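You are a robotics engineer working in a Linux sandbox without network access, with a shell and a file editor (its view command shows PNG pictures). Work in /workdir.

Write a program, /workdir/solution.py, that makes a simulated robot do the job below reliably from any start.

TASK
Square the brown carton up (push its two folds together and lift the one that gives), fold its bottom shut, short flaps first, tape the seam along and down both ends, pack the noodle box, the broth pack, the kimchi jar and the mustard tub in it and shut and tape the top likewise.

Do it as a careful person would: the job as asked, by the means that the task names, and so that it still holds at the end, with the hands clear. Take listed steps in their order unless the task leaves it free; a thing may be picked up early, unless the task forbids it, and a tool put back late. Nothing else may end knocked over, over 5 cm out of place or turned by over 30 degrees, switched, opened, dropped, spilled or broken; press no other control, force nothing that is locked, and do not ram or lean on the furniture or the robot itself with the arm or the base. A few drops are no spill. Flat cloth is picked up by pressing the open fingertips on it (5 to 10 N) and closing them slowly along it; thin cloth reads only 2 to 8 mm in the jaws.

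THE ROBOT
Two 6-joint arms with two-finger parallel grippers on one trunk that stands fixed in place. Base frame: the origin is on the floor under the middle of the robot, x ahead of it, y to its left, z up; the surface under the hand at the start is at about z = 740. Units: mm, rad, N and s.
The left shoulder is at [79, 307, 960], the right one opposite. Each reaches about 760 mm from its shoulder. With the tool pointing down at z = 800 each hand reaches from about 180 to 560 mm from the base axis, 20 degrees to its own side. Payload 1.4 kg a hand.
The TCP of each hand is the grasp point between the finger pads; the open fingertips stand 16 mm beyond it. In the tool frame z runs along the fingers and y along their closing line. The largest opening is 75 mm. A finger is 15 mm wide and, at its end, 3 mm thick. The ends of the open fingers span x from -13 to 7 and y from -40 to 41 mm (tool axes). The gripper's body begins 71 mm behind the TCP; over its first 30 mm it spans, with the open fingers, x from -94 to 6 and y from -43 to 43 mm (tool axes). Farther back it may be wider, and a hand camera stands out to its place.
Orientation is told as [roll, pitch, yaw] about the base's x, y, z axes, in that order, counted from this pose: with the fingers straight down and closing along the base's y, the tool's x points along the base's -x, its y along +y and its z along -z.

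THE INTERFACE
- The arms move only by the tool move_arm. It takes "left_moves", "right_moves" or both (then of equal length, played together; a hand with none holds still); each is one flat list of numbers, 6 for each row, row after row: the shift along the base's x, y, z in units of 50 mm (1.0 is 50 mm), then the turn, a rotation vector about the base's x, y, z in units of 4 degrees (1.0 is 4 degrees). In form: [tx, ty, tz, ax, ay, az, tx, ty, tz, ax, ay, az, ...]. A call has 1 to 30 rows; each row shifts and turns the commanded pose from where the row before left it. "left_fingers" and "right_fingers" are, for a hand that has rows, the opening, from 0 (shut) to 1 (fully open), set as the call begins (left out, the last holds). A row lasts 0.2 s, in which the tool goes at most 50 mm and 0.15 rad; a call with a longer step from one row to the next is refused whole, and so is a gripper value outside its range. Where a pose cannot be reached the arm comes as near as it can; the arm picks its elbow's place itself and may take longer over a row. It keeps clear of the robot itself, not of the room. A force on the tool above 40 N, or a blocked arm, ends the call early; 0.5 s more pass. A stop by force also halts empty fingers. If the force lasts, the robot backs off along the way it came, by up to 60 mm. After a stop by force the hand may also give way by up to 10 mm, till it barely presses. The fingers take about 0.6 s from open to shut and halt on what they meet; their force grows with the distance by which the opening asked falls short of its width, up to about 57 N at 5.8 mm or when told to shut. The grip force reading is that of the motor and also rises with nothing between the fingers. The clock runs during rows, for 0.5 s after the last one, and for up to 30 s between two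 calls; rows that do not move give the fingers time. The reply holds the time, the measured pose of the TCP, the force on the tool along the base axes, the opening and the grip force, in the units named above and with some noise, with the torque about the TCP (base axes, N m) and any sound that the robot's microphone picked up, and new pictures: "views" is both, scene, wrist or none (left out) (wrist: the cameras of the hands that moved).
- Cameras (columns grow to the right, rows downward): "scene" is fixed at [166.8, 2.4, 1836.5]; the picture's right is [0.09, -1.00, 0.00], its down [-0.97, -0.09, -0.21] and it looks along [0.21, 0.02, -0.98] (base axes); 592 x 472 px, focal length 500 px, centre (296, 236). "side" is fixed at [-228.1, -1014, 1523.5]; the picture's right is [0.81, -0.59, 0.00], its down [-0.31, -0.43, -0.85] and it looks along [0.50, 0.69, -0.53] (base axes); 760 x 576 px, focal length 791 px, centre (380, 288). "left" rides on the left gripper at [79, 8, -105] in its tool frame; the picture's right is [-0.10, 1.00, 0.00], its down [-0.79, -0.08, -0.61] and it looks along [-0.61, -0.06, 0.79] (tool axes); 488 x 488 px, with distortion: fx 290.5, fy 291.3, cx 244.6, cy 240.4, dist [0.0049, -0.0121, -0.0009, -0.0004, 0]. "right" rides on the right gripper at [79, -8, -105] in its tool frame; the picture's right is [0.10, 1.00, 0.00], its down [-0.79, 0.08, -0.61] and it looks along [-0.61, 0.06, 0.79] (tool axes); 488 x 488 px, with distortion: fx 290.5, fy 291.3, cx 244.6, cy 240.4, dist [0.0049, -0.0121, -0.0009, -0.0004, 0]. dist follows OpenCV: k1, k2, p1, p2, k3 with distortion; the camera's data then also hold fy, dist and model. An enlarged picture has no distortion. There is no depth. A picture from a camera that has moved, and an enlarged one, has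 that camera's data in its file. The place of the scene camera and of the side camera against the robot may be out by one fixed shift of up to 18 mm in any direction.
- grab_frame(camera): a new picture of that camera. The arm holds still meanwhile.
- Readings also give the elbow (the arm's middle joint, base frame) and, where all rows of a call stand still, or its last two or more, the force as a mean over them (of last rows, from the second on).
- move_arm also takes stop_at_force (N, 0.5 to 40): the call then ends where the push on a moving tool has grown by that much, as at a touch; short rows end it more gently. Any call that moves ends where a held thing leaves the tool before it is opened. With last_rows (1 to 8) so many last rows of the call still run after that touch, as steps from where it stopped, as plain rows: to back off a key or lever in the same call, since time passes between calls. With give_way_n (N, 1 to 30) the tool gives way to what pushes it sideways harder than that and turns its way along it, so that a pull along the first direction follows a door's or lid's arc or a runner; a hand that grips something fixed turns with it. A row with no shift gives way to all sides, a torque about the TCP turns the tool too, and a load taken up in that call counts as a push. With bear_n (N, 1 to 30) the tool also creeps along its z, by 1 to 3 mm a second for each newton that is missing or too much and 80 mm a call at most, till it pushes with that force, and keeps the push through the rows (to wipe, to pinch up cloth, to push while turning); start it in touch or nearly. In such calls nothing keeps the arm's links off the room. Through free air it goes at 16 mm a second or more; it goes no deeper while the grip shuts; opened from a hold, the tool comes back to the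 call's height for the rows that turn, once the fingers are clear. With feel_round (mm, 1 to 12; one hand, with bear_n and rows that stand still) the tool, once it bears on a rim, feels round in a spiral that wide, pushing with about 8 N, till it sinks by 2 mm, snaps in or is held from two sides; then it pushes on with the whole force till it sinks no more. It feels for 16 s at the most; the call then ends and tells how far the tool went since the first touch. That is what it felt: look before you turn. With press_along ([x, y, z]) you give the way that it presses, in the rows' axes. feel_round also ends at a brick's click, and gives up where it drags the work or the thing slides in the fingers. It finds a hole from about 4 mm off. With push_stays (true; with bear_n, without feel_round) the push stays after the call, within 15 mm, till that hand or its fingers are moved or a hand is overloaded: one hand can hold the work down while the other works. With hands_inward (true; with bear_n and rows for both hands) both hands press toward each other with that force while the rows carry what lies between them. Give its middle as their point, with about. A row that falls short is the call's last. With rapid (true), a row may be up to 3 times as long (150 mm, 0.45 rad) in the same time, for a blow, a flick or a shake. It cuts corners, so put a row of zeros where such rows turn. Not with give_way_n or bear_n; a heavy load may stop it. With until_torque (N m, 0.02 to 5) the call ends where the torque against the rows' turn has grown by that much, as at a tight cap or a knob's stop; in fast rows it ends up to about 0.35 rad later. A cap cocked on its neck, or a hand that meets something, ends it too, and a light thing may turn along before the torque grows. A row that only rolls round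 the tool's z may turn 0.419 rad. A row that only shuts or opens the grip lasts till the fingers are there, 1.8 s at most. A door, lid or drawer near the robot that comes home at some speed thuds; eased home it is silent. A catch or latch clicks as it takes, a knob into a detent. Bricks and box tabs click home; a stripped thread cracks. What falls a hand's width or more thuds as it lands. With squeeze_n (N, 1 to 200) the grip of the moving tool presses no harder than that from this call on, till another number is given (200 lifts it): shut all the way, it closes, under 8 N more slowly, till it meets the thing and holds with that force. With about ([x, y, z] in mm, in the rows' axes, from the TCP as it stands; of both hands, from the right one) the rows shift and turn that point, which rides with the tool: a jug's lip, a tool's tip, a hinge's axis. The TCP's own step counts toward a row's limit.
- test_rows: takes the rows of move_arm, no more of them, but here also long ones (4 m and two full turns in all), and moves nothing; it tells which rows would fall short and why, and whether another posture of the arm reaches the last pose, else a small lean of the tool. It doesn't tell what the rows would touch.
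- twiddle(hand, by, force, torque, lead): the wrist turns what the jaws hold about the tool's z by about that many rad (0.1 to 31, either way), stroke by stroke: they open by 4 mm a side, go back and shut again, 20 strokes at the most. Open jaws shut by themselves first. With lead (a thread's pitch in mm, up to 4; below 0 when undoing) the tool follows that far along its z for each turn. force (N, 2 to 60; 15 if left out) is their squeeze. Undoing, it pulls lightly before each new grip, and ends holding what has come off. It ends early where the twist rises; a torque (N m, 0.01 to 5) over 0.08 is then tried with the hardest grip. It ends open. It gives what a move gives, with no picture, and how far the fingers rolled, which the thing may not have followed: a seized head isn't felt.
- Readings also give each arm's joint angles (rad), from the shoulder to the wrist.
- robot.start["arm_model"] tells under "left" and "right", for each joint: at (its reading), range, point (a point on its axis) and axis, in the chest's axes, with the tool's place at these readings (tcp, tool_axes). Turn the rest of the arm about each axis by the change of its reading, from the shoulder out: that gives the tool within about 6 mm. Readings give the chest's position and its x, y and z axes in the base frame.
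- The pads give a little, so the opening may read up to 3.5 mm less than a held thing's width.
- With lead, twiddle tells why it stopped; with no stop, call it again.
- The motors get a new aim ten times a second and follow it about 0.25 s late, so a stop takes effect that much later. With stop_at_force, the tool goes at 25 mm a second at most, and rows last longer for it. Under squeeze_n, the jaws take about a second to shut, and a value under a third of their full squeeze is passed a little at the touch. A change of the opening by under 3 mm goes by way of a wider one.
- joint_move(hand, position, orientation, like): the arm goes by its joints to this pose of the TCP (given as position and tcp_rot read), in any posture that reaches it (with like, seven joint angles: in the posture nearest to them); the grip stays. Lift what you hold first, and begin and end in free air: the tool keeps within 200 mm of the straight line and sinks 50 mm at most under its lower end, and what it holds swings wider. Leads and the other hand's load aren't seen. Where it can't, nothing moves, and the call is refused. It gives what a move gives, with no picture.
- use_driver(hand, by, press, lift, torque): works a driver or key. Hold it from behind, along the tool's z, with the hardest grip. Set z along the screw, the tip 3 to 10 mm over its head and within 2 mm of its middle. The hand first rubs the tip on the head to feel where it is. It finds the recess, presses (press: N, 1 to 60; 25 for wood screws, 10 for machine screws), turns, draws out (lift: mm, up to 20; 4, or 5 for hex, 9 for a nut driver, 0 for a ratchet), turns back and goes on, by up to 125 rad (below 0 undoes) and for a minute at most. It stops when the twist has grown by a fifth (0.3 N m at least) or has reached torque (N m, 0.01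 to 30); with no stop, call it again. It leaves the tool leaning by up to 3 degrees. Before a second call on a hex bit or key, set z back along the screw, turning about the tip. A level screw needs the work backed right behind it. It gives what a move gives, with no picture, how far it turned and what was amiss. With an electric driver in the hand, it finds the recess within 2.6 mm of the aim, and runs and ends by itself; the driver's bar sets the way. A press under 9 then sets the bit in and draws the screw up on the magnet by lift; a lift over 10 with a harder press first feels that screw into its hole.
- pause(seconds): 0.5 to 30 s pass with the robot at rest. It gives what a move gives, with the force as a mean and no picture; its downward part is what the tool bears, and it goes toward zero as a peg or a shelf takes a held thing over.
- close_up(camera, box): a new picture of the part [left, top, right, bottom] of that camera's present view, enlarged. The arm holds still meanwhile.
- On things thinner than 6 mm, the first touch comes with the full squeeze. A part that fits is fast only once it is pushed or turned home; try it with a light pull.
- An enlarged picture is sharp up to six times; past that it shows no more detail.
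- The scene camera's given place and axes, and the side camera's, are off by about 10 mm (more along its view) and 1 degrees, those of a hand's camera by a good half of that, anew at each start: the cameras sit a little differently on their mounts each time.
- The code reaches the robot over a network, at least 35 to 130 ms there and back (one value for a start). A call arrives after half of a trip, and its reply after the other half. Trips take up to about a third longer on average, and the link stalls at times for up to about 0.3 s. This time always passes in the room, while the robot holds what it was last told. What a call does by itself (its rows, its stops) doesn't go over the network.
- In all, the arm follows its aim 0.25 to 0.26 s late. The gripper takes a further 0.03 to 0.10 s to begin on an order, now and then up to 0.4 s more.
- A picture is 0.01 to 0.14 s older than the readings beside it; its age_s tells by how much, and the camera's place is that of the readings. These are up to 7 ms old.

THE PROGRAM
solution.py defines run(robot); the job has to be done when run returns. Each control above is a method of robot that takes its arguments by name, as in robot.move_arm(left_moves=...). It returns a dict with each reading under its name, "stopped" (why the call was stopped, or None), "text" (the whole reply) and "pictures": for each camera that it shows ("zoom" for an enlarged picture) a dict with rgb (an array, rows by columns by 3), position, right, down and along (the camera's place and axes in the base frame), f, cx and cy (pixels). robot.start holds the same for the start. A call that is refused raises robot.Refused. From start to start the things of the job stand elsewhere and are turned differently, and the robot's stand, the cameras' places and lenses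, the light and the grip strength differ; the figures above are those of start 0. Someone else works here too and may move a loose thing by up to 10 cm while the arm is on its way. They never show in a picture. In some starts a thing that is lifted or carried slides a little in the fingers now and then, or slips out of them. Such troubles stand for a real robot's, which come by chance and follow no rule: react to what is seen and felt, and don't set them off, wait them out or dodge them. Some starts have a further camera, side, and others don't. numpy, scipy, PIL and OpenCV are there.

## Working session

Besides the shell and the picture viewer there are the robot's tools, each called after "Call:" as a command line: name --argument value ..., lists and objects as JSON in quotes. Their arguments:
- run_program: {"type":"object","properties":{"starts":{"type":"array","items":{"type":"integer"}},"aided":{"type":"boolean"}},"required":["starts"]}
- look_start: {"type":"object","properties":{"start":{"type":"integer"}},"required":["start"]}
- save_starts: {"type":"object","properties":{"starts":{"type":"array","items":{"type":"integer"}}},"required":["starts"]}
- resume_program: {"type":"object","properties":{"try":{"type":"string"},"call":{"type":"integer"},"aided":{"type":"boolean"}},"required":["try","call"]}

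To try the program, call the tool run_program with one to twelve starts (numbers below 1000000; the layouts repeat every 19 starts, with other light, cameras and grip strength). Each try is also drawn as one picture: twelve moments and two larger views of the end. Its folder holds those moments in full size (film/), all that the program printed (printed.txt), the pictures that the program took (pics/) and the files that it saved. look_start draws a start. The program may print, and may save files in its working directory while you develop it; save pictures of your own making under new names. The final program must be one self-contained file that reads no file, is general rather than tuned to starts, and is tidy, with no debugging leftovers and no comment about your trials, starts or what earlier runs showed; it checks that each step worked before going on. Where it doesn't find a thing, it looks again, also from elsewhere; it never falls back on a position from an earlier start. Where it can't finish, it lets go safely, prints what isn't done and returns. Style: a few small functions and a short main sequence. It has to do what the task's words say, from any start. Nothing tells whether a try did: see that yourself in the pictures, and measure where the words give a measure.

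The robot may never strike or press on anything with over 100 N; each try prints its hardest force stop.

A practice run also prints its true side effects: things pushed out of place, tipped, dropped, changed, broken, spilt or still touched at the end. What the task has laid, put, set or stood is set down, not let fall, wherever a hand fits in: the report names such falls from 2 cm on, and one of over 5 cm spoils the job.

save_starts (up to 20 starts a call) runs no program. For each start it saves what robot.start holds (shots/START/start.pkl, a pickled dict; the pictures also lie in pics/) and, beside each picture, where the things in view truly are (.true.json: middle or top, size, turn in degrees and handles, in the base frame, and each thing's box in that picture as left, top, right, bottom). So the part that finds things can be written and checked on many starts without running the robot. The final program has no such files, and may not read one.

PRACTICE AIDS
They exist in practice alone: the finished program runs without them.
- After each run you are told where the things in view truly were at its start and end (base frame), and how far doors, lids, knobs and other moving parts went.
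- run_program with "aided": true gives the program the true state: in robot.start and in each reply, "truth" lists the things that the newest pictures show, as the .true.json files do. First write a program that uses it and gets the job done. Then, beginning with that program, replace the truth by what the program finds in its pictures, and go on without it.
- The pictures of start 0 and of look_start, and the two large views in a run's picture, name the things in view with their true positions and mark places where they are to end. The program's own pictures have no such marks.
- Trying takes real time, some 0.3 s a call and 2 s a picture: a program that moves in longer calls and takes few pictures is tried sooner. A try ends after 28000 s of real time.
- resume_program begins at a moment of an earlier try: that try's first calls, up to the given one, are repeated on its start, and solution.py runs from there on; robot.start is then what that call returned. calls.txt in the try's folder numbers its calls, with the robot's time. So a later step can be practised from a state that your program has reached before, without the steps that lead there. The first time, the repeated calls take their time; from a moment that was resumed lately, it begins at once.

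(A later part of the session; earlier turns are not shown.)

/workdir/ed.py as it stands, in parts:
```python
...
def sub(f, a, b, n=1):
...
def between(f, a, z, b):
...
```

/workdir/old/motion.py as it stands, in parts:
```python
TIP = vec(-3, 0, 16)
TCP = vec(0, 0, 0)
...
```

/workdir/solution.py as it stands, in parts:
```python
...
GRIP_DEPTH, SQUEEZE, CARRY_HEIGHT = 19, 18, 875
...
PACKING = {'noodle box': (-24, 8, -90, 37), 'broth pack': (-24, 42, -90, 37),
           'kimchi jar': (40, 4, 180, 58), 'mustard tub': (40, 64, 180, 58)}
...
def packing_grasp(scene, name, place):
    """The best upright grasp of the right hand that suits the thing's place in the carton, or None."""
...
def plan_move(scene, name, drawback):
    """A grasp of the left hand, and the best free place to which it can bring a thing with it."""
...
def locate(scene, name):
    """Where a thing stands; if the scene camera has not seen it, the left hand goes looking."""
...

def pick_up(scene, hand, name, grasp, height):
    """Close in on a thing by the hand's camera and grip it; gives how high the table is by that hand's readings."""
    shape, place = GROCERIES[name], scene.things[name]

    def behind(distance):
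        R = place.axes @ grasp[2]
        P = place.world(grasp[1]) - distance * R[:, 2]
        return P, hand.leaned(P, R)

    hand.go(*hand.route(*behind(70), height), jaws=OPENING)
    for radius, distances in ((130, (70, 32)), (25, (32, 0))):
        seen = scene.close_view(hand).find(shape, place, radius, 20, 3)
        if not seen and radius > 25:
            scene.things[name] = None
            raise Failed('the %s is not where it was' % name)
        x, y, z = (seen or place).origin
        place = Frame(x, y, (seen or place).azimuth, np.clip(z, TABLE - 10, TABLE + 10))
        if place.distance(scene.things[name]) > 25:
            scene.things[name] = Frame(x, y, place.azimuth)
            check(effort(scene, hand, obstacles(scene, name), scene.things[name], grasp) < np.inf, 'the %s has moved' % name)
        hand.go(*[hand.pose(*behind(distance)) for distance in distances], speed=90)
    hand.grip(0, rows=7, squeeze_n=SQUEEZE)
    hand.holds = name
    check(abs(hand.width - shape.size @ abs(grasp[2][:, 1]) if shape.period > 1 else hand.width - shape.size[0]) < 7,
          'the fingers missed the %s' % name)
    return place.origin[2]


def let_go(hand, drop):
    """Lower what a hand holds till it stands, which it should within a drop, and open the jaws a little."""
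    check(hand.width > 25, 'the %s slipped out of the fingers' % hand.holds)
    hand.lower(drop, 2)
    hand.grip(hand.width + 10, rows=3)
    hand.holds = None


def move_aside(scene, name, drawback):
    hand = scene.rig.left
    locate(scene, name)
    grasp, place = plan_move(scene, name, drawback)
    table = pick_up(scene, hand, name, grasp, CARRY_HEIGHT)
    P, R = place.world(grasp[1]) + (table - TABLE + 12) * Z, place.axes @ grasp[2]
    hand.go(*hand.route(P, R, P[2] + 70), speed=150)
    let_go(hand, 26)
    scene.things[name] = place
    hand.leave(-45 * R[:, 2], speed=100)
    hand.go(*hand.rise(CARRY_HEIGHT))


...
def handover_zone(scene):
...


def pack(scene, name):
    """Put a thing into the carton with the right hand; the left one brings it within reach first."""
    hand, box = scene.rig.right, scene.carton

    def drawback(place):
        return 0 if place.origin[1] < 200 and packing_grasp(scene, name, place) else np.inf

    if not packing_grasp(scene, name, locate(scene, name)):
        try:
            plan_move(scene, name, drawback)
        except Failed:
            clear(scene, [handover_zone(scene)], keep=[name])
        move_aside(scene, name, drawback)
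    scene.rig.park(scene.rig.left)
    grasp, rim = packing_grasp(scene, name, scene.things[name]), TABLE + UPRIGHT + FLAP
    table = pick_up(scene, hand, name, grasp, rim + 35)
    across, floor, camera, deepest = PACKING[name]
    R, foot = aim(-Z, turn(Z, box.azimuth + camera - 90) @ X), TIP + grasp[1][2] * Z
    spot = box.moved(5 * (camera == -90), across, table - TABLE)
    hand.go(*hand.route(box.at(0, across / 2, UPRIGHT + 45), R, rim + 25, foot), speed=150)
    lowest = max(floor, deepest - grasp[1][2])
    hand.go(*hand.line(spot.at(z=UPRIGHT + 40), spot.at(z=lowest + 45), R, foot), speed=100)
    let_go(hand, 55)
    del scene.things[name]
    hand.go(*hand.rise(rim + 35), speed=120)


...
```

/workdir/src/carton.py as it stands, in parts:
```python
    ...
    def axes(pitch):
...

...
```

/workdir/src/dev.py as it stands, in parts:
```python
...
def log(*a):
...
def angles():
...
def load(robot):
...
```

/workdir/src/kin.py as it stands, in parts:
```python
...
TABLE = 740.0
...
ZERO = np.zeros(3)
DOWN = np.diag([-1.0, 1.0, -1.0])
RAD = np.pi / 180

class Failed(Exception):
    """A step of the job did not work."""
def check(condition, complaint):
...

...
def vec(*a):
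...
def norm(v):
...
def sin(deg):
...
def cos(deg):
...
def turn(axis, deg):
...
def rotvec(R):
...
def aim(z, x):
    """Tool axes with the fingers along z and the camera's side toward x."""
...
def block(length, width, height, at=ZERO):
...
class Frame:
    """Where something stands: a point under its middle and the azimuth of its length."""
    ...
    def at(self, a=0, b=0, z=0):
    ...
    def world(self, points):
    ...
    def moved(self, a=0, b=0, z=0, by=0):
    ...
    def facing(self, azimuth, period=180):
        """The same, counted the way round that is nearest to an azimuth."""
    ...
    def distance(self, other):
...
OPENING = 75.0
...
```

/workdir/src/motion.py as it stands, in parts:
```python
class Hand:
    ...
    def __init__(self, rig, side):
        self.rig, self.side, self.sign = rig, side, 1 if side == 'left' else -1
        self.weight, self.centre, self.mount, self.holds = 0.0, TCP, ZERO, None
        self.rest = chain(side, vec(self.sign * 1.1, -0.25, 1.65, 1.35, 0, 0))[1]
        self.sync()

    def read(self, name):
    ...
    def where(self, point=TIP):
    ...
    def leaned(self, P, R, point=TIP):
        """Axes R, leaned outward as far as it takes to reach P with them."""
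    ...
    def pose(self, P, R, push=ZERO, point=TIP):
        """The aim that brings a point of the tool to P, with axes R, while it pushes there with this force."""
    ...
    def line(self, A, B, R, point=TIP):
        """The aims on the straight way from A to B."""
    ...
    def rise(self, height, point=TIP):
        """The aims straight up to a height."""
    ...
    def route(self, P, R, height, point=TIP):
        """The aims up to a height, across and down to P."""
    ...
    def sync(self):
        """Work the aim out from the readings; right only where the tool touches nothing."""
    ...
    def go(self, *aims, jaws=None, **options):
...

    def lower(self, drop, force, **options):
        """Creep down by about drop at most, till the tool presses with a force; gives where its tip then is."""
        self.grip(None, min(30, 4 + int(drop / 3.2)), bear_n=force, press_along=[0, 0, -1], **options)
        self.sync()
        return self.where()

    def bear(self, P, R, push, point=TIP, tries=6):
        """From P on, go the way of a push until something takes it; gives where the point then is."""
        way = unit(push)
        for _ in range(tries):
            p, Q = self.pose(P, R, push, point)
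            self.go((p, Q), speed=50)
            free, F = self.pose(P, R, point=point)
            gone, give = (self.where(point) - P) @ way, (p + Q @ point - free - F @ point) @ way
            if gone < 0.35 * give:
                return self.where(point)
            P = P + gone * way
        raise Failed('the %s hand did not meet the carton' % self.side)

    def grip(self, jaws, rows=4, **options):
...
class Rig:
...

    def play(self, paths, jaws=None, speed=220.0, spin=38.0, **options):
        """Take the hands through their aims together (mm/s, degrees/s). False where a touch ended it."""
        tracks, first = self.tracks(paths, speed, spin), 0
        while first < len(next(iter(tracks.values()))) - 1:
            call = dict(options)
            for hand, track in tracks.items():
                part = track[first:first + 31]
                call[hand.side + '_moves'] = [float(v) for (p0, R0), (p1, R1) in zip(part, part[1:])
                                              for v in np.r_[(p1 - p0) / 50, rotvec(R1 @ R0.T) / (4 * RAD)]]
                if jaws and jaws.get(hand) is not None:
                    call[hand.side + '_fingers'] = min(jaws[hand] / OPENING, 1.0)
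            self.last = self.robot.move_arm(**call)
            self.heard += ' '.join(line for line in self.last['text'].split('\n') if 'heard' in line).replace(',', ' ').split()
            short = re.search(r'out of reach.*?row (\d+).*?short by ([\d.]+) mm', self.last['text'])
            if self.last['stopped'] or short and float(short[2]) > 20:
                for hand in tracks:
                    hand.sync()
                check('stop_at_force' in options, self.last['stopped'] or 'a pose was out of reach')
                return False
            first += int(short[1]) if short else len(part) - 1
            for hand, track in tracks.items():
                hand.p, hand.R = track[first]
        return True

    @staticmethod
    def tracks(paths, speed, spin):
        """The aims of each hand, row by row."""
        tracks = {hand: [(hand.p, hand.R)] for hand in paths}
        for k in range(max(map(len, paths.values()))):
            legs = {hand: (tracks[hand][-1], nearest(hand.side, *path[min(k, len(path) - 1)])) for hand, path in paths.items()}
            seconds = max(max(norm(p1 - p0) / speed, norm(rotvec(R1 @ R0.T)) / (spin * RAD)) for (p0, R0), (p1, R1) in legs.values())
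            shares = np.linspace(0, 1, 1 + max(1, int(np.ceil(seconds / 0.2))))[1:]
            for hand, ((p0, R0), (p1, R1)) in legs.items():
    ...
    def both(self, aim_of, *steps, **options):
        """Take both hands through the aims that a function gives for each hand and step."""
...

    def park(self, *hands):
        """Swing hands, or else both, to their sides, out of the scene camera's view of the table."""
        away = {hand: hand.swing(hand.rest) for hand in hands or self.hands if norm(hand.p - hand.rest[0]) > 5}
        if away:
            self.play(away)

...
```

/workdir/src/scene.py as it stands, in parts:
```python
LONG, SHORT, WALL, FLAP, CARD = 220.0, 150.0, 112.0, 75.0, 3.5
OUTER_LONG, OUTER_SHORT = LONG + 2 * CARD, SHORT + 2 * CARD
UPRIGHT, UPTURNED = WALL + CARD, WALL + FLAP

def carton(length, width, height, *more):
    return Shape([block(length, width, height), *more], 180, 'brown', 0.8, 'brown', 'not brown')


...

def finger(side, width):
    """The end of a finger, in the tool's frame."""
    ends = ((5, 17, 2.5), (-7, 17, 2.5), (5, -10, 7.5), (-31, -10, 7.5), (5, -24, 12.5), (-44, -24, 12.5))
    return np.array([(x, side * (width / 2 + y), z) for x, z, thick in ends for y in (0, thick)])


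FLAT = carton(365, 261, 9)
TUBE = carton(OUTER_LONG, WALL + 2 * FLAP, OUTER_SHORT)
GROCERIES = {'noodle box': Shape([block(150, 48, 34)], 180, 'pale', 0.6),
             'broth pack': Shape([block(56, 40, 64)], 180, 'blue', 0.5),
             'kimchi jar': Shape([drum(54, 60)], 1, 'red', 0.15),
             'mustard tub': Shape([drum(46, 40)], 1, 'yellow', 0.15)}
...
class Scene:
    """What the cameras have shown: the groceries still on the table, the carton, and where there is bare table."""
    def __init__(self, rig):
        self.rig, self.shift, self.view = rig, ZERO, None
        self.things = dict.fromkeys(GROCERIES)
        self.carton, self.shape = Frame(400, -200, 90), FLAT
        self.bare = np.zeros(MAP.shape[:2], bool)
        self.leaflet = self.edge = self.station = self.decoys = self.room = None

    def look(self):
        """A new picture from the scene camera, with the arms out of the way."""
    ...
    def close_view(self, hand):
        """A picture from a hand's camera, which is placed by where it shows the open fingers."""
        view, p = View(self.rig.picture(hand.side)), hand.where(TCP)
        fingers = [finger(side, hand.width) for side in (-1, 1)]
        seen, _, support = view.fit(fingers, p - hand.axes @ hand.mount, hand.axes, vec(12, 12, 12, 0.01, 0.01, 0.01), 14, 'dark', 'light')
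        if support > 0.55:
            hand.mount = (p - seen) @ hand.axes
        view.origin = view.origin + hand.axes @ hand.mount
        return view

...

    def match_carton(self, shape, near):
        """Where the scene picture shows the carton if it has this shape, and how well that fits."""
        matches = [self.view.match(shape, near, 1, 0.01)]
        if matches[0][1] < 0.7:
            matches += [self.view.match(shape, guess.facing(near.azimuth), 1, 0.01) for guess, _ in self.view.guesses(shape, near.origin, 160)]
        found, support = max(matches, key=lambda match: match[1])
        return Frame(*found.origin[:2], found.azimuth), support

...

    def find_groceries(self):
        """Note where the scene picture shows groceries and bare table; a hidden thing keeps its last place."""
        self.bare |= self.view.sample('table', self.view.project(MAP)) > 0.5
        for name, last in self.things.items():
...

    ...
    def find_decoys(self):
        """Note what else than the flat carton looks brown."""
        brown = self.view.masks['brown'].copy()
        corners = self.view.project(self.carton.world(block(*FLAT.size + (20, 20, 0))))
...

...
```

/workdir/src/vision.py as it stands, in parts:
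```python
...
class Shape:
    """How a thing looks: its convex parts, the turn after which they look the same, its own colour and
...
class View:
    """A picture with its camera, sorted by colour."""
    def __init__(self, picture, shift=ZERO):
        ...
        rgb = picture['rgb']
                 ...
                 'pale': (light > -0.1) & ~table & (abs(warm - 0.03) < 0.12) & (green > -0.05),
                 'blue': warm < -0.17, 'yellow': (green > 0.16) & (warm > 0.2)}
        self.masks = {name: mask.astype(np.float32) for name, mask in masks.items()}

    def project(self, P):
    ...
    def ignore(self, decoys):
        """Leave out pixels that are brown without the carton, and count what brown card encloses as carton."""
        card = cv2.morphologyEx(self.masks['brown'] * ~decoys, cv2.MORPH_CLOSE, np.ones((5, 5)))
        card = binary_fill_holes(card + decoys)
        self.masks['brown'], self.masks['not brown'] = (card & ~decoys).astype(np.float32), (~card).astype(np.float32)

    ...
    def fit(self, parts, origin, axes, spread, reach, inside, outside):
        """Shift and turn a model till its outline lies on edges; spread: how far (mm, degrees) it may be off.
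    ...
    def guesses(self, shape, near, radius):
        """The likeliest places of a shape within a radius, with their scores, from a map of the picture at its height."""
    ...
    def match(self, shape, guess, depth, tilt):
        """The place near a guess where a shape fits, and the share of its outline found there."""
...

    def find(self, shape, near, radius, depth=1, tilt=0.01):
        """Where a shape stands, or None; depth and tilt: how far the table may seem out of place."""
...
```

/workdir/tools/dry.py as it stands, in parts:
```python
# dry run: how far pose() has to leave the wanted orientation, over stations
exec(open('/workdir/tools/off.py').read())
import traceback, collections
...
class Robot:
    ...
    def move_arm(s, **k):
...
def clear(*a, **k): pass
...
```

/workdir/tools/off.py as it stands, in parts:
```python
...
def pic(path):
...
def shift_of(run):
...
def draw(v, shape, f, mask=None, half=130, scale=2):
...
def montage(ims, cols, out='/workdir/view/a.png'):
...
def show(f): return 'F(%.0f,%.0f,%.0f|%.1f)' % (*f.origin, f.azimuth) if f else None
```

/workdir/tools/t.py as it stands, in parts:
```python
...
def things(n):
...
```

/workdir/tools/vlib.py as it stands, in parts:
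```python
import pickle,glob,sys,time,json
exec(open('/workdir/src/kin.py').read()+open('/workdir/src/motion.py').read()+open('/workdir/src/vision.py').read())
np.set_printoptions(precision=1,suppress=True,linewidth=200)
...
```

```bash
cd /workdir; cat > /tmp/e1.py <<'E'
exec(open('/workdir/ed.py').read())
sub('vision', '''    def find(self, shape, near''', '''    def misfit(self, shape, place):
        """How wide (pixels) the border is, on average, in which a shape at a place and the picture differ."""
        body = np.zeros_like(self.masks[shape.inside])
        for part in shape.parts:
            cv2.fillConvexPoly(body, cv2.convexHull(np.round(16 * self.project(place.world(part))).astype(np.int32)), 1, shift=4)
        round_it = cv2.dilate(body, np.ones((61, 61))) - body
        return (body * self.masks[shape.outside] + round_it * self.masks[shape.inside]).sum() / (4 * np.sqrt(body.sum() + 1))

    def find(self, shape, near''')
between('scene', 'def carton(length', 'def finger(', '''def sheared(parts, way, angles):
    """One state of the carton: its shapes when it is out of square by these angles."""
    return [Shape([part + np.outer(part @ way, X) * np.tan(deg * RAD) for part in parts], 180, 'brown', 0.8, 'brown', 'not brown')
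            for deg in angles]


def lying(height):
    """The carton on its side; height: from its far end to the hinges of the flaps at its near end."""
    return sheared([block(OUTER_LONG, height + FLAP, OUTER_SHORT)], -Z, (-3, 1, 5, 10))


def standing(height):
    return sheared([block(OUTER_LONG, OUTER_SHORT, height)], Y, (-3, 0, 3, 6, 9, 13))


def folded(height, *angles):
    """The carton with its short flaps in and its far and near long flap bent in by these angles."""
    flaps = [np.array([(a, side * (OUTER_SHORT / 2 - r * sin(deg)), height + r * cos(deg))
                       for a in (-OUTER_LONG / 2, OUTER_LONG / 2) for r in (0, FLAP)]) for side, deg in zip((-1, 1), angles)]
    return sheared([block(OUTER_LONG, OUTER_SHORT, height), *flaps], Y, (-3, 2, 7))


''')
sub('scene', '''FLAT = carton(365, 261, 9)
TUBE = carton(OUTER_LONG, WALL + 2 * FLAP, OUTER_SHORT)
''', '''FLAT, = sheared([block(365, 261, 9)], Z, [0])
''')
between('scene', '    def match_carton', '    def find_groceries', '''    def match_carton(self, state):
        """How badly the scene picture fits the carton in a state; and the shape and place that fit best."""
        def fitted(shape, guess):
            found, _ = self.view.match(shape, guess.facing(self.carton.azimuth), 1, 0.01)
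            return self.view.misfit(shape, found), shape, Frame(*found.origin[:2], found.azimuth)

        fits = [fitted(state[0], self.carton)]
        if fits[0][0] > 3:
            fits += [fitted(state[0], guess) for guess, _ in self.view.guesses(state[0], self.carton.origin, 200)]
        place = min(fits, key=lambda fit: fit[0])[2]
        return min((fitted(shape, place) for shape in state), key=lambda fit: fit[0])

    def find_carton(self, likely=None, *others):
        """Look for the carton in its last state, or in a likely one unless another fits clearly better."""
        states = [likely or self.state, *others]
        for _ in range(2):
            self.look()
            fits = [self.match_carton(state) for state in states]
            best = int(np.argmin([fit[0] + 0.5 * (k > 0) for k, fit in enumerate(fits)]))
            if fits[best][0] < 7:
                self.state, (_, self.shape, self.carton) = states[best], fits[best]
                self.find_groceries()
                return self.carton
        raise Failed('the carton is not in any shape that it should have')

''')
sub('scene', "self.carton, self.shape = Frame(400, -200, 90), FLAT", "self.carton, self.state, self.shape = Frame(400, -200, 90), [FLAT], FLAT")
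E
python3 /tmp/e1.py; cat ed.py; cat > /tmp/t5.py <<'E'
exec(open('/workdir/tools/off.py').read())
import time
rows=pickle.load(open('/tmp/rows.pkl','rb'))
U,R=UPTURNED,UPRIGHT
S=dict(flat=[FLAT],tube=lying(U),stand=standing(U+FLAP),halfU=folded(U,0,0),shutU=folded(U,49,49),tapeU=standing(U+CARD),side=lying(R),up=standing(R+FLAP),halfR=folded(R,0,0),shutR=folded(R,49,49),tapeR=standing(R+CARD),
  oneU=folded(U,0,49)+folded(U,49,0), oneR=folded(R,0,49)+folded(R,49,0))
def names(step,k,txt):
    return {0:['tube','flat'] ,1:['stand','tube'],2:[['halfU','stand'],['shutU','halfU','oneU']][min(k,1)],3:['shutU'],4:['tapeU','shutU'],5:['tapeU'],6:['up','side','tapeU'],11:[['up','halfR'],['halfR','up'],['shutR','halfR','oneR']][min(k,2)],12:['shutR'],13:['tapeR','shutR']}[step]
sc=Scene.__new__(Scene); seen=set()
for i,(run,p,step,k,near,txt) in enumerate(rows):
    if int(sys.argv[1])!=hash(run[-1]+'')*0+int(run[-1])%2: continue
    d=pic(p); sc.view=View(d,shift_of(run))
    if step<0:
        sc.carton=sc.view.find(FLAT,Frame(400,-200,90),300); sc.find_decoys(); continue
    if step==0 and i+1<len(rows) and rows[i+1][2]==0 and run in seen: continue
    seen.add(run)
    sc.view.ignore(sc.decoys); sc.carton=Frame(*near); t=time.time(); out=[]
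    for n in names(step,k,txt):
        m,sh,f=sc.match_carton(S[n]); out.append('%s%d %.1f'%(n,S[n].index(sh),m)+(show(f).replace(',740','') if not out else ''))
    print(run[5:].replace('_start','/'),step,' '.join(out),'|',' '.join(re.findall(r'\w+=-?\d+|FAILED',txt))[:40])
E
(python3 /tmp/t5.py 0 > /tmp/o0.txt & python3 /tmp/t5.py 1 > /tmp/o1.txt; wait); cat /tmp/o0.txt /tmp/o1.txt | sort -k2,2n -s | cut -c1-110
```

```text
import sys
def sub(f, a, b, n=1):
    p='/workdir/src/'+f+'.py'; s=open(p).read()
    assert s.count(a)>=1, ('missing', f, a[:60])
    assert n==0 or s.count(a)==n, ('count', s.count(a), a[:60])
    open(p,'w').write(s.replace(a,b))
def between(f, a, z, b):
    p='/workdir/src/'+f+'.py'; s=open(p).read(); i=s.index(a); j=s.index(z,i) if z else len(s)
    open(p,'w').write(s[:i]+b+s[j:])
066/6 0 tube3 5.9F(415,-55|-179.7) flat0 1.0 | 
066/6 0 tube0 0.8F(407,-50|90.7) flat0 4.4 | 
067/20 0 tube2 5.6F(362,-143|17.0) flat0 1.6 | rW=2
067/20 0 tube3 6.3F(325,-89|4.8) flat0 0.7 | rW=2
067/22 0 tube0 3.1F(330,-229|-158.3) flat0 2.3 | 
067/22 0 tube3 4.4F(381,-220|-0.5) flat0 1.9 | 
067/24 0 tube3 2.5F(432,-92|2.3) flat0 1.7 | 
067/24 0 tube0 1.5F(414,-121|87.8) flat0 9.7 | rW=92
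067/28 0 tube0 6.9F(470,-201|-179.1) flat0 1.8 | rW=2
067/28 0 tube0 1.2F(399,-139|88.5) flat0 8.4 | rW=92
067/30 0 tube1 4.9F(308,-238|-1.7) flat0 2.0 | rW=2
067/30 0 tube3 4.8F(397,-214|-0.3) flat0 1.3 | rW=2
067/36 0 tube2 7.7F(268,-211|16.0) flat0 5.4 | 
067/36 0 tube3 6.8F(379,-169|1.1) flat0 0.8 | 
068/20 0 tube2 5.6F(362,-136|17.0) flat0 1.6 | rW=2
068/20 0 tube0 1.2F(394,-116|87.1) flat0 5.1 | rW=92
068/22 0 tube0 3.1F(328,-222|-158.3) flat0 2.3 | 
068/22 0 tube0 2.3F(397,-116|86.8) flat0 5.9 | rW=92
068/24 0 tube3 2.5F(430,-86|2.3) flat0 1.7 | 
068/24 0 tube0 1.5F(428,-98|83.5) flat0 8.3 | rW=92
068/28 0 tube0 6.9F(472,-195|-179.1) flat0 1.8 | rW=2
068/28 0 tube0 1.0F(412,-130|91.3) flat0 7.8 | rW=92
068/30 0 tube1 4.9F(306,-231|-1.7) flat0 2.0 | rW=2
068/30 0 tube3 3.0F(350,-193|173.8) flat0 5.8 | rW=62
068/36 0 tube2 7.8F(267,-205|16.0) flat0 5.4 | 
068/36 0 tube3 7.5F(281,-201|16.9) flat0 5.5 | 
066/17 0 tube3 7.3F(290,-219|17.1) flat0 4.2 | 
066/17 0 tube3 6.7F(386,-171|0.4) flat0 0.9 | 
067/19 0 tube3 7.3F(403,-209|-15.8) flat0 1.3 | rW=2
067/19 0 tube0 1.6F(406,-198|87.5) flat0 8.8 | rW=92
067/21 0 tube2 2.7F(374,-256|4.9) flat0 1.2 | rW=2
067/21 0 tube2 2.7F(374,-256|4.9) flat0 1.2 | rW=2
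067/23 0 tube0 8.5F(365,-235|168.4) flat0 1.5 | rW=2
067/23 0 tube0 1.2F(399,-152|90.8) flat0 6.2 | rW=92
067/27 0 tube2 6.4F(305,-90|-168.4) flat0 0.7 | 
067/27 0 tube1 6.5F(386,-76|-178.3) flat0 0.9 | 
067/31 0 tube3 3.0F(510,-207|0.8) flat0 1.7 | 
067/31 0 tube0 1.4F(444,-133|84.4) flat0 5.2 | rW=92
067/37 0 tube0 8.6F(313,-157|30.6) flat0 1.5 | 
067/37 0 tube0 5.3F(368,-170|-0.4) flat0 1.9 | 
068/19 0 tube3 7.3F(401,-203|-15.7) flat0 1.3 | rW=2
068/19 0 tube0 1.6F(404,-179|87.2) flat0 8.5 | rW=92
068/21 0 tube2 2.7F(372,-250|4.9) flat0 1.2 | rW=2
068/21 0 tube0 2.5F(406,-149|89.5) flat0 11.5 | rW=92
068/27 0 tube0 6.4F(323,-81|-168.2) flat0 0.7 | 
068/27 0 tube3 6.4F(340,-77|10.2) flat0 0.7 | 
068/31 0 tube3 3.0F(508,-201|0.8) flat0 1.7 | 
068/31 0 tube0 1.5F(444,-121|86.8) flat0 5.7 | rW=92
066/6 1 stand1 1.5F(411,-102|90.6) tube0 5.4 | rW=83
067/24 1 stand4 1.6F(400,-153|94.3) tube3 7.4 | rW=84
067/28 1 stand2 1.2F(395,-159|90.8) tube2 7.9 | rW=83
068/20 1 stand5 3.6F(397,-154|90.2) tube0 7.2 | rW=81
068/22 1 stand5 2.6F(396,-156|92.7) tube0 6.2 | FAILED
068/24 1 stand3 1.4F(387,-157|93.8) tube3 7.3 | rW=85
068/28 1 stand3 1.2F(400,-162|91.1) tube2 7.7 | rW=82
067/19 1 stand4 2.0F(404,-159|90.2) tube0 6.5 | rW=86
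067/23 1 stand5 1.4F(400,-166|93.1) tube0 6.0 | rW=82
067/31 1 stand3 9.3F(478,55|95.0) tube3 5.1 | FAILED
068/19 1 stand4 1.7F(401,-160|89.9) tube0 6.3 | rW=85
068/21 1 stand4 2.5F(395,-153|92.8) tube3 8.7 | rW=87
068/31 1 stand5 2.2F(428,-139|91.7) tube0 5.8 | rW=83
066/6 2 halfU0 1.3F(415,-98|95.9) stand0 4.2 | rW=88 rB=86
066/6 2 shutU0 1.5F(420,-98|97.5) halfU0 6.0 oneU0 1.9 | rW=90 rB=87
067/24 2 halfU2 2.7F(397,-155|97.4) stand3 2.7 | rW=88 rB=88
067/24 2 shutU1 2.4F(433,-155|98.4) halfU1 5.3 oneU4 2.6 | rW=87 rB=89
067/28 2 halfU1 1.4F(379,-163|98.7) stand0 2.8 | rW=88 rB=83
067/28 2 shutU1 1.6F(339,-172|98.0) halfU0 3.2 oneU1 1.5 | rW=87 rB=87 fB=48
068/20 2 halfU2 2.6F(392,-153|96.1) stand3 5.6 | rW=87 rB=105
068/20 2 shutU2 3.6F(377,-150|95.5) halfU2 6.2 oneU4 3.5 | rW=89 rB=96 fB=51
068/24 2 halfU1 2.8F(387,-157|95.6) stand2 2.5 | rW=89 rB=94
068/24 2 shutU1 2.7F(388,-153|96.6) halfU2 6.0 oneU4 3.0 | rW=87 rB=94 fB=51
068/28 2 halfU1 1.4F(390,-153|99.5) stand0 2.9 | rW=88 rB=94
068/28 2 shutU0 1.3F(386,-154|101.9) halfU0 3.1 oneU1 1.3 | rW=88 rB=93 fB=44
067/19 2 halfU2 1.5F(404,-165|90.5) stand3 4.5 | rW=87 rB=96
067/19 2 shutU2 2.0F(397,-159|90.4) halfU0 6.3 oneU4 2.4 | rW=88 rB=88 fB=51
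067/23 2 halfU1 1.2F(406,-163|99.9) stand3 3.6 | rW=87 rB=88
067/23 2 shutU2 1.4F(404,-159|99.0) halfU0 4.6 oneU4 1.6 | rW=90 rB=88 fB=49
068/19 2 halfU2 1.4F(404,-157|90.4) stand3 4.3 | rW=87 rB=105
068/19 2 shutU2 2.1F(397,-150|90.0) halfU0 6.5 oneU5 2.2 | rW=87 rB=96 fB=51
068/21 2 halfU1 2.3F(400,-155|99.6) stand3 6.3 | rW=88 rB=93
068/21 2 shutU2 2.4F(394,-152|102.7) halfU1 5.0 oneU4 2.4 | rW=88 rB=93 fB=44
068/31 2 halfU2 1.5F(423,-131|93.5) stand5 4.0 | rW=87 rB=106
068/31 2 shutU2 2.0F(424,-125|93.0) halfU1 4.6 oneU5 2.2 | rW=88 rB=96 fB=51
066/6 3 shutU1 2.1F(402,-113|144.1) | fB=50
067/24 3 shutU0 4.3F(403,-167|144.5) | lB=87 rB=89 fT=-5
067/28 3 shutU1 1.4F(401,-170|139.3) | rB=87 fB=48
068/20 3 shutU2 2.3F(400,-147|141.2) | lB=96 rB=96 fB=51
068/24 3 shutU0 2.7F(400,-151|142.9) | lB=92 rB=94 fB=50
068/28 3 shutU1 1.4F(400,-165|137.8) | rB=93 fB=44
067/19 3 shutU0 1.9F(401,-170|138.8) | rW=87 lB=90 rB=89 fB=51
067/23 3 shutU0 1.8F(400,-171|141.4) | rW=90 lB=87 rB=88 fB=48
068/19 3 shutU0 1.9F(399,-163|139.2) | rW=87 lB=97 rB=96 fB=51
068/21 3 shutU1 2.4F(404,-163|140.1) | rB=93 fB=44
068/31 3 shutU0 1.8F(433,-142|137.0) | fB=51
066/6 4 tapeU2 8.6F(402,-114|144.5) shutU1 8.8 | fB=90
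068/24 4 tapeU0 3.1F(393,-163|146.3) shutU0 3.8 | lB=92 rB=94 fB=90
068/28 4 tapeU3 8.0F(402,-163|137.2) shutU2 8.2 | rW=88 rB=93 fB=90
067/23 4 tapeU0 1.6F(400,-171|141.5) shutU0 2.2 | rW=89 lB=90 rB=90 fB=90
068/19 4 tapeU1 2.1F(414,-170|139.5) shutU1 2.9 | rW=88 lB=97 rB=96 fB=90
068/21 4 tapeU2 9.3F(402,-165|139.6) shutU1 9.6 | lB=93 rB=92 fB=90
068/31 4 tapeU0 1.5F(439,-153|139.9) shutU0 2.3 | fB=90
066/6 5 tapeU0 1.2F(403,-106|88.0) | rW=90 rB=90
068/24 5 tapeU3 3.4F(398,-148|91.3) | rW=88 rB=94 fB=90
068/28 5 tapeU1 6.7F(395,-164|93.8) | rW=88 rB=93 fB=90
067/23 5 tapeU3 1.4F(401,-171|91.4) | rW=89 rB=90 fB=90
068/19 5 tapeU3 8.3F(395,-164|92.7) | rW=88 rB=96 fB=90 bB=90
068/21 5 tapeU4 9.9F(394,-162|93.2) | rW=87 rB=92 fB=90
068/31 5 tapeU3 7.0F(427,-161|112.7) | rW=88 rB=96
068/31 5 tapeU3 7.1F(426,-143|94.6) | rW=88 rB=96 fB=90
066/6 6 up0 1.4F(418,-102|90.6) side1 4.2 tapeU0 1.4 | rW=90
068/24 6 up1 3.0F(417,-151|98.1) side3 5.3 tapeU1 3.0 | rW=88
068/28 6 up1 0.9F(483,-156|108.4) side1 4.6 tapeU1 0.9 | 
067/23 6 up2 1.5F(408,-170|91.2) side1 4.0 tapeU2 1.5 | rW=89
068/19 6 up2 2.0F(393,-166|93.2) side1 4.6 tapeU2 2.0 | rW=88 rB=93
068/21 6 up2 4.9F(397,-143|79.0) side0 2.8 tapeU2 4.9 | rW=87
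068/31 6 up2 2.3F(435,-143|91.1) side1 4.3 tapeU2 2.3 | rW=88
066/6 11 up0 1.3F(441,-100|94.0) halfR0 3.3 | 
066/6 11 halfR0 1.5F(441,-101|93.5) up0 4.1 | 
066/6 11 shutR0 1.4F(443,-99|95.0) halfR0 5.2 oneR0 1.8 | 
068/24 11 up1 2.8F(425,-149|96.6) halfR1 4.9 | rW=88
068/24 11 halfR1 4.9F(424,-147|96.2) up1 2.7 | rW=88 rT=92
068/24 11 shutR1 4.6F(421,-145|96.9) halfR1 7.6 oneR3 4.9 | rW=88 rT=92 bT=51
067/23 11 up3 1.6F(418,-169|91.8) halfR1 2.7 | rW=89
067/23 11 halfR1 1.6F(419,-171|92.0) up3 3.5 | rW=89 rT=86
067/23 11 shutR2 1.8F(414,-167|91.5) halfR1 4.9 oneR4 1.8 | rW=89 rT=87 bT=50
068/19 11 up2 1.8F(398,-164|91.0) halfR0 3.9 | rW=88 rB=90
068/19 11 halfR1 1.6F(398,-163|90.9) up1 4.8 | rW=88 rB=90 rT=96
068/19 11 shutR1 1.9F(394,-161|91.1) halfR1 6.3 oneR3 2.3 | rW=88 rB=90 rT=96 bT=51
068/31 11 up2 2.0F(440,-143|89.5) halfR0 3.1 | rW=88
068/31 11 halfR1 1.8F(440,-143|89.6) up5 4.1 | rW=88 rT=97
068/31 11 shutR1 2.0F(439,-141|88.6) halfR0 4.4 oneR4 2.1 | rW=88 rT=97
066/6 12 shutR1 1.9F(402,-111|143.3) | bT=50
068/24 12 shutR0 3.9F(405,-148|141.2) | bT=51
067/23 12 shutR1 1.7F(403,-169|138.8) | bT=50
068/19 12 shutR0 2.0F(405,-157|134.4) | rT=96 bT=51
068/31 12 shutR0 1.7F(440,-139|131.7) | bT=51
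066/6 13 tapeR0 8.6F(404,-112|142.2) shutR0 8.8 | 
068/24 13 tapeR2 3.7F(404,-148|141.1) shutR0 4.6 | bT=90
067/23 13 tapeR1 1.4F(404,-170|139.0) shutR1 1.9 | bT=90
068/19 13 tapeR0 1.8F(409,-161|135.0) shutR0 2.6 | rT=96 bT=90
```

```bash
cd /workdir; cat > /tmp/t6.py <<'E'
exec(open('/workdir/tools/off.py').read())
rows=pickle.load(open('/tmp/rows.pkl','rb')); U,R=UPTURNED,UPRIGHT
sc=Scene.__new__(Scene); ims=[]; ims2=[]
for run,step,k,state in (('068_start36',0,0,[FLAT]),('068_start21',4,0,standing(U+CARD)),('068_start24',11,1,folded(R,0,0)),('068_start20',1,0,standing(U+FLAP))):
    run='runs/'+run
    r=[r for r in rows if r[0]==run and r[2]==-1][0]; sc.view=View(pic(r[1]),shift_of(run)); sc.carton=sc.view.find(FLAT,Frame(400,-200,90),300); sc.find_decoys()
    r=[r for r in rows if r[0]==run and r[2]==step and r[3]==k][0]; d=pic(r[1]); v=sc.view=View(d,shift_of(run)); v.rgb=d['rgb']; v.ignore(sc.decoys); sc.carton=Frame(*r[4])
    m,sh,f=sc.match_carton(state); print(m); ims.append(draw(v,sh,f,None,110)); v.rgb=np.dstack([v.masks['brown']*255,sc.decoys*160,v.masks['not brown']*60]).astype(np.uint8); ims2.append(draw(v,sh,f,None,110))
    if step==4:
        u=v.project(f.at(z=U+CARD)).astype(int); r_,g,b=np.log(d['rgb'][u[1]-2:u[1]+3,u[0]-2:u[0]+3].mean((0,1))+12); print('tape',g-(r_+b)/2,(r_-b)/2)
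        u=v.project(f.at(0,50,z=U+CARD)).astype(int); r_,g,b=np.log(d['rgb'][u[1]-2:u[1]+3,u[0]-2:u[0]+3].mean((0,1))+12); print('card',g-(r_+b)/2,(r_-b)/2)
montage(ims+ims2,4)
E
python3 /tmp/t6.py
```

```text
5.4149528
9.298808
tape 0.2274591843757925 0.4383855517514106
card 0.06443658702417299 0.13542758831615442
4.926304
3.5834417
```

View /workdir/view/a.png

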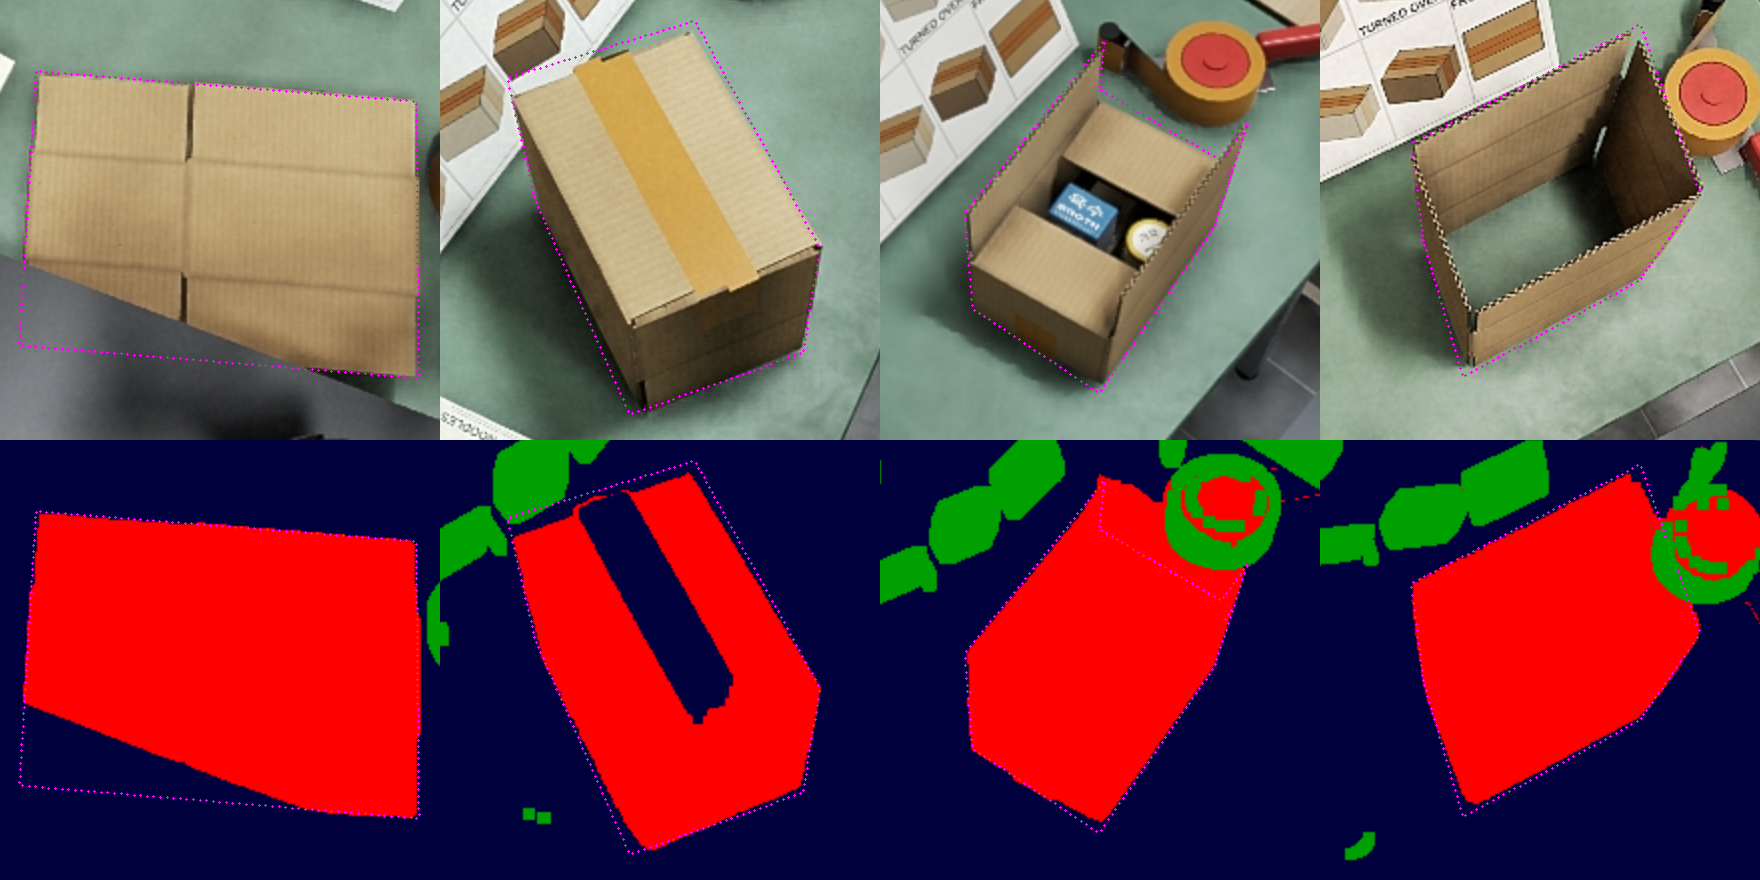

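```bash
cd /workdir; cat > /tmp/t2.py <<'E'
exec(open('/workdir/tools/off.py').read())
V=[]
for run in sorted(glob.glob('runs/068_start*'))+['runs/067_start23','runs/067_start37','runs/066_start6','runs/066_start17']:
  for side in ('left','right'):
    P=sorted(glob.glob(run+'/pics/*_%s.png'%side))[1:]
    if not P: continue
    d=pic(P[min(1,len(P)-1)]); v=View(d); sg=1 if side=='left' else -1
    C=np.column_stack([(-.1*sg,1,0),(-.79,-.08*sg,-.61),(-.61,-.06*sg,.79)]); U,_,Vt=np.linalg.svd(C); C=U@Vt
    R=v.axes@C.T; V.append((v,v.origin-R@vec(79,8*sg,-105),R))
def fing(side,w,tip,x0,th):
    ends = ((x0, tip, 2.5), (-7, tip, 2.5), (x0, -10, th), (-31, -10, th), (x0, -24, 12.5), (-44, -24, 12.5))
    return np.array([(x, side * (w / 2 + y), z) for x, z, thick in ends for y in (0, thick)])
for w,tip,x0,th in ((75,17,5,7.5),(75,17,7,7.5),(78,17,5,7.5),(75,20,5,7.5),(75,17,7,9),(77,17,7,8),(75,20,7,9),(75,22,5,6),(77,19,7,7.5)):
    M=[];S=[]
    for v,p,R in V:
        seen,_,sup=v.fit([fing(s,w,tip,x0,th) for s in(-1,1)],p,R,vec(12,12,12,.01,.01,.01),14,'dark','light'); M.append((p-seen)@R); S.append(sup)
    print(w,tip,x0,th,np.mean(M,0),np.std(M,0),'%.3f %.2f'%(np.mean(S),min(S)))
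E
python3 /tmp/t2.py
```

```text
75 17 5 7.5 [-0.8 -0.7  7.9] [4.9 2.9 6.2] 0.651 0.54
75 17 7 7.5 [ 0.8 -0.7  9.5] [4.9 2.9 6.1] 0.647 0.54
78 17 5 7.5 [ 2.2 -0.7  3. ] [5.1 3.  6.3] 0.646 0.48
75 20 5 7.5 [-0.9 -0.7  9.8] [4.9 2.8 6.2] 0.657 0.53
75 17 7 9 [ 0.8 -0.7  9.5] [4.9 2.9 6.1] 0.647 0.54
77 17 7 8 [ 2.7 -0.7  6.3] [5.  2.9 6.2] 0.647 0.53
75 20 7 9 [ 0.7 -0.7 11.2] [4.8 2.9 6. ] 0.655 0.54
75 22 5 6 [-0.9 -0.7 11.1] [4.9 2.8 6. ] 0.659 0.54
77 19 7 7.5 [ 2.7 -0.7  7.4] [5.  2.9 6.2] 0.654 0.55
```

```bash
cd /workdir; cat > /tmp/e2.py <<'E'
exec(open('/workdir/ed.py').read())
# ---- motion
between('motion' if 'def lower' in open('/workdir/src/motion.py').read() else 'kin', '    def lower(self', '    def bear(', '''    def lower(self, drop, force, **options):
        """Creep down till the tool presses with a force, which it must within a drop; gives where its tip then is."""
        heights = [self.where()[2]]
        while len(heights) < 2 or heights[-2] - heights[-1] > force:
            check(heights[0] - heights[-1] < drop, 'the %s hand met nothing under it' % self.side)
            self.grip(None, 9, bear_n=force, press_along=DOWNWARD, **options)
            heights.append(self.where()[2])
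        self.sync()
        return self.where()

''')
sub('kin', "DOWN = np.diag([-1.0, 1.0, -1.0])\n", "DOWN, DOWNWARD = np.diag([-1.0, 1.0, -1.0]), [0, 0, -1]\n")
between('motion', '    def play(self', '    @staticmethod', '''    def play(self, paths, jaws=None, speed=220.0, spin=38.0, **options):
        """Take the hands through their aims together (mm/s, degrees/s). False where a touch ended it."""
        tracks, call = self.tracks(paths, speed, spin), dict(options)
        for hand, track in tracks.items():
            call[hand.side + '_moves'] = [float(v) for (p0, R0), (p1, R1) in zip(track, track[1:31])
                                          for v in np.r_[(p1 - p0) / 50, rotvec(R1 @ R0.T) / (4 * RAD)]]
            if jaws and jaws.get(hand) is not None:
                call[hand.side + '_fingers'] = min(jaws[hand] / OPENING, 1.0)
        self.last = self.robot.move_arm(**call)
        self.heard += ' '.join(line for line in self.last['text'].split('\\n') if 'heard' in line).replace(',', ' ').split()
        if self.last['stopped']:
            for hand in tracks:
                hand.sync()
            check('stop_at_force' in options, self.last['stopped'])
            return False
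        short = {m[1]: (int(m[2]), float(m[3])) for m in re.finditer(r'(\\w+) hand out of reach.*?row (\\d+).*?short by ([\\d.]+) mm', self.last['text'])}
        row = min([30, len(track) - 1] + [row for row, _ in short.values()])
        for hand, track in tracks.items():
            (p0, R0), (p1, R1) = track[row - 1:row + 1]
            back = min(short.get(hand.side, (0, 0))[1] / max(norm(p1 - p0), 1), 1)
            hand.p, hand.R = p1 + back * (p0 - p1), cv2.Rodrigues(back * rotvec(R0 @ R1.T))[0] @ R1
        ended = row == len(track) - 1
        check(all(miss < (6 if ended else 60) for _, miss in short.values()), 'a pose was out of reach')
        return ended or self.play({hand: track[row + 1:] for hand, track in tracks.items()}, jaws, speed * 1.01, spin * 1.01, **options)

''')
sub('motion', '''    def park(self''', '''    def squeeze(self, aim_of, first, steps, force, speed):
        """Press the fingertips toward each other at a first step, and keep up that force through the others."""
        self.both(aim_of, (*first, 24, 0))
        self.both(aim_of, (*first, 0, 0), (*first, 0, force), speed=40)
        self.both(aim_of, *[(*step, 0, force) for step in [first] * 8 + steps], speed=speed, bear_n=force, hands_inward=True)
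        self.both(aim_of, (*steps[-1], 0, 0), (*steps[-1], 30, 0), speed=50)
        for hand in self.hands:
            hand.sync()

    def park(self''')
sub('motion', "self.weight, self.centre, self.mount, self.holds = 0.0, TCP, ZERO, None", "self.weight, self.centre, self.mount = 0.0, TCP, ZERO\n        self.holds = self.source = None")
# ---- vision
sub('vision', "'blue': warm < -0.17,", "'tape': (warm > 0.25) & (green > 0.08) & (green < 0.62 * warm),\n                 'blue': warm < -0.17,")
sub('vision', '''card = cv2.morphologyEx(self.masks['brown'] * ~decoys, cv2.MORPH_CLOSE, np.ones((5, 5)))
        card = binary_fill_holes(card + decoys)''', '''card = np.maximum(self.masks['brown'], self.masks['tape']) * ~decoys
        card = binary_fill_holes(cv2.morphologyEx(card, cv2.MORPH_CLOSE, np.ones((5, 5)))) | decoys''')
sub('scene', "brown = self.view.masks['brown'].copy()", "brown = np.maximum(self.view.masks['brown'], self.view.masks['tape'])")
sub('scene', "fingers = [finger(side, hand.width) for side in (-1, 1)]", "fingers = [finger(side, hand.width) - 8 * Z for side in (-1, 1)]")
sub('scene', "if support > 0.55:", "if support > 0.48:")
sub('scene', '''            found, _ = self.view.match(shape, guess.facing(self.carton.azimuth), 1, 0.01)
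''', '''            guess = guess.facing(self.carton.azimuth, 180 if shape is FLAT else 90)
            found, _ = self.view.match(shape, guess, 1, 0.01)
''')
# ---- goods
between('goods', 'def pick_up(', 'def move_aside', '''def pick_up(scene, hand, name, grasp, height):
    """Close in on a thing by the hand's camera and grip it; gives how high the table is by that hand's readings."""
    shape, place = GROCERIES[name], scene.things[name]

    def behind(distance):
        R = place.axes @ grasp[2]
        P = place.world(grasp[1]) - distance * R[:, 2]
        return P, hand.leaned(P, R)

    hand.go(*hand.route(*behind(70), height), jaws=OPENING)
    for radius, distances in ((130, (70, 32)), (25, (32, 0))):
        seen = scene.close_view(hand).find(shape, place, radius, 20, 3) or (place if radius == 25 else None)
        if not seen or seen.distance(scene.things[name]) > 35:
            scene.things[name] = seen and Frame(*seen.origin[:2], seen.azimuth)
            raise Failed('the %s is not where it was' % name)
        place = Frame(*seen.origin[:2], seen.azimuth, np.clip(seen.origin[2], TABLE - 1, TABLE + 10))
        hand.go(*[hand.pose(*behind(distance)) for distance in distances], speed=90)
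    hand.grip(0, rows=7, squeeze_n=SQUEEZE)
    width = shape.size[np.argmax(abs(grasp[2][:2, 1]))]
    check(abs(hand.width - width) < 7, 'the fingers missed the %s' % name)
    hand.holds, hand.source = name, behind(0)
    return place.origin[2]


def let_go(hand, drop, highest=np.inf):
    """Lower what a hand holds till it stands, which it should within a drop, and open the jaws a little."""
    check(hand.width > 25, 'the %s slipped out of the fingers' % hand.holds)
    check(hand.lower(drop, 4)[2] < highest, 'the %s would not go down to its place' % hand.holds)
    hand.grip(hand.width + 10, rows=3)
    hand.holds = None


def put_back(hand):
    """Set what a hand holds down where it was picked up."""
    P, R = hand.source
    hand.go(*hand.route(P + 12 * Z, R, max(hand.where()[2], TABLE + UPRIGHT + FLAP + 80)), speed=120)
    let_go(hand, 40)


''')
sub('goods', "let_go(hand, 26)", "let_go(hand, 40)")
between('goods', 'def pack(scene', None, '''def bring_near(scene, name):
    """Have the left hand bring a thing to where the right one can grip it for packing."""
    def drawback(place):
        return 0 if place.origin[1] < 200 and packing_grasp(scene, name, place) else np.inf

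    try:
        plan_move(scene, name, drawback)
    except Failed:
        clear(scene, [handover_zone(scene)], keep=[name])
    move_aside(scene, name, drawback)


def pack(scene, name):
    """Put a thing into the carton with the right hand."""
    hand, box = scene.rig.right, scene.find_carton()
    for _ in range(2):
        if not packing_grasp(scene, name, locate(scene, name)):
            bring_near(scene, name)
            box = scene.find_carton()
    grasp, rim = packing_grasp(scene, name, scene.things[name]), TABLE + UPRIGHT + FLAP
    check(grasp, 'the right hand cannot grip the %s' % name)
    table = pick_up(scene, hand, name, grasp, rim + 35)
    across, floor, camera, deepest = PACKING[name]
    R, foot = aim(-Z, turn(Z, box.azimuth + camera - 90) @ X), TIP + grasp[1][2] * Z
    spot = box.moved(5 * (camera == -90), across, table - TABLE)
    hand.go(*hand.route(box.at(0, across / 2, UPRIGHT + 45), R, rim + 25, foot), speed=150)
    hand.go(*hand.line(spot.at(z=UPRIGHT + 40), spot.at(z=max(floor, deepest - grasp[1][2]) + 35), R, foot), speed=100)
    let_go(hand, 60, table + floor + grasp[1][2] + 24)
    del scene.things[name]
    hand.go(*hand.rise(rim + 35), speed=120)
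''')
E
python3 /tmp/e2.py; grep -n "def lower" src/*.py; grep -h "out of reach" runs/06[0-8]*/moves.txt | grep -o "[a-z]* hand out.*" | cut -c1-260 | sed 's/[0-9.]\+/N/g' | sort | uniq -c
```

```text
src/motion.py:96:    def lower(self, drop, force, **options):
      1 left hand out of reach, approached as far as the arm can: row N (row N: the arm can't take that pose from this posture; short by N mm and N rad)
      1 right hand out of reach, approached as far as the arm can: row N (row N: joint N at its end (N is at the shoulder); short by N mm and N rad)
      1 right hand out of reach, approached as far as the arm can: row N (row N: the arm would meet the other arm; short by N mm and N rad)
      4 right hand out of reach, approached as far as the arm can: row N (row N: the arm would meet the other arm; short by N mm and N rad) 
```

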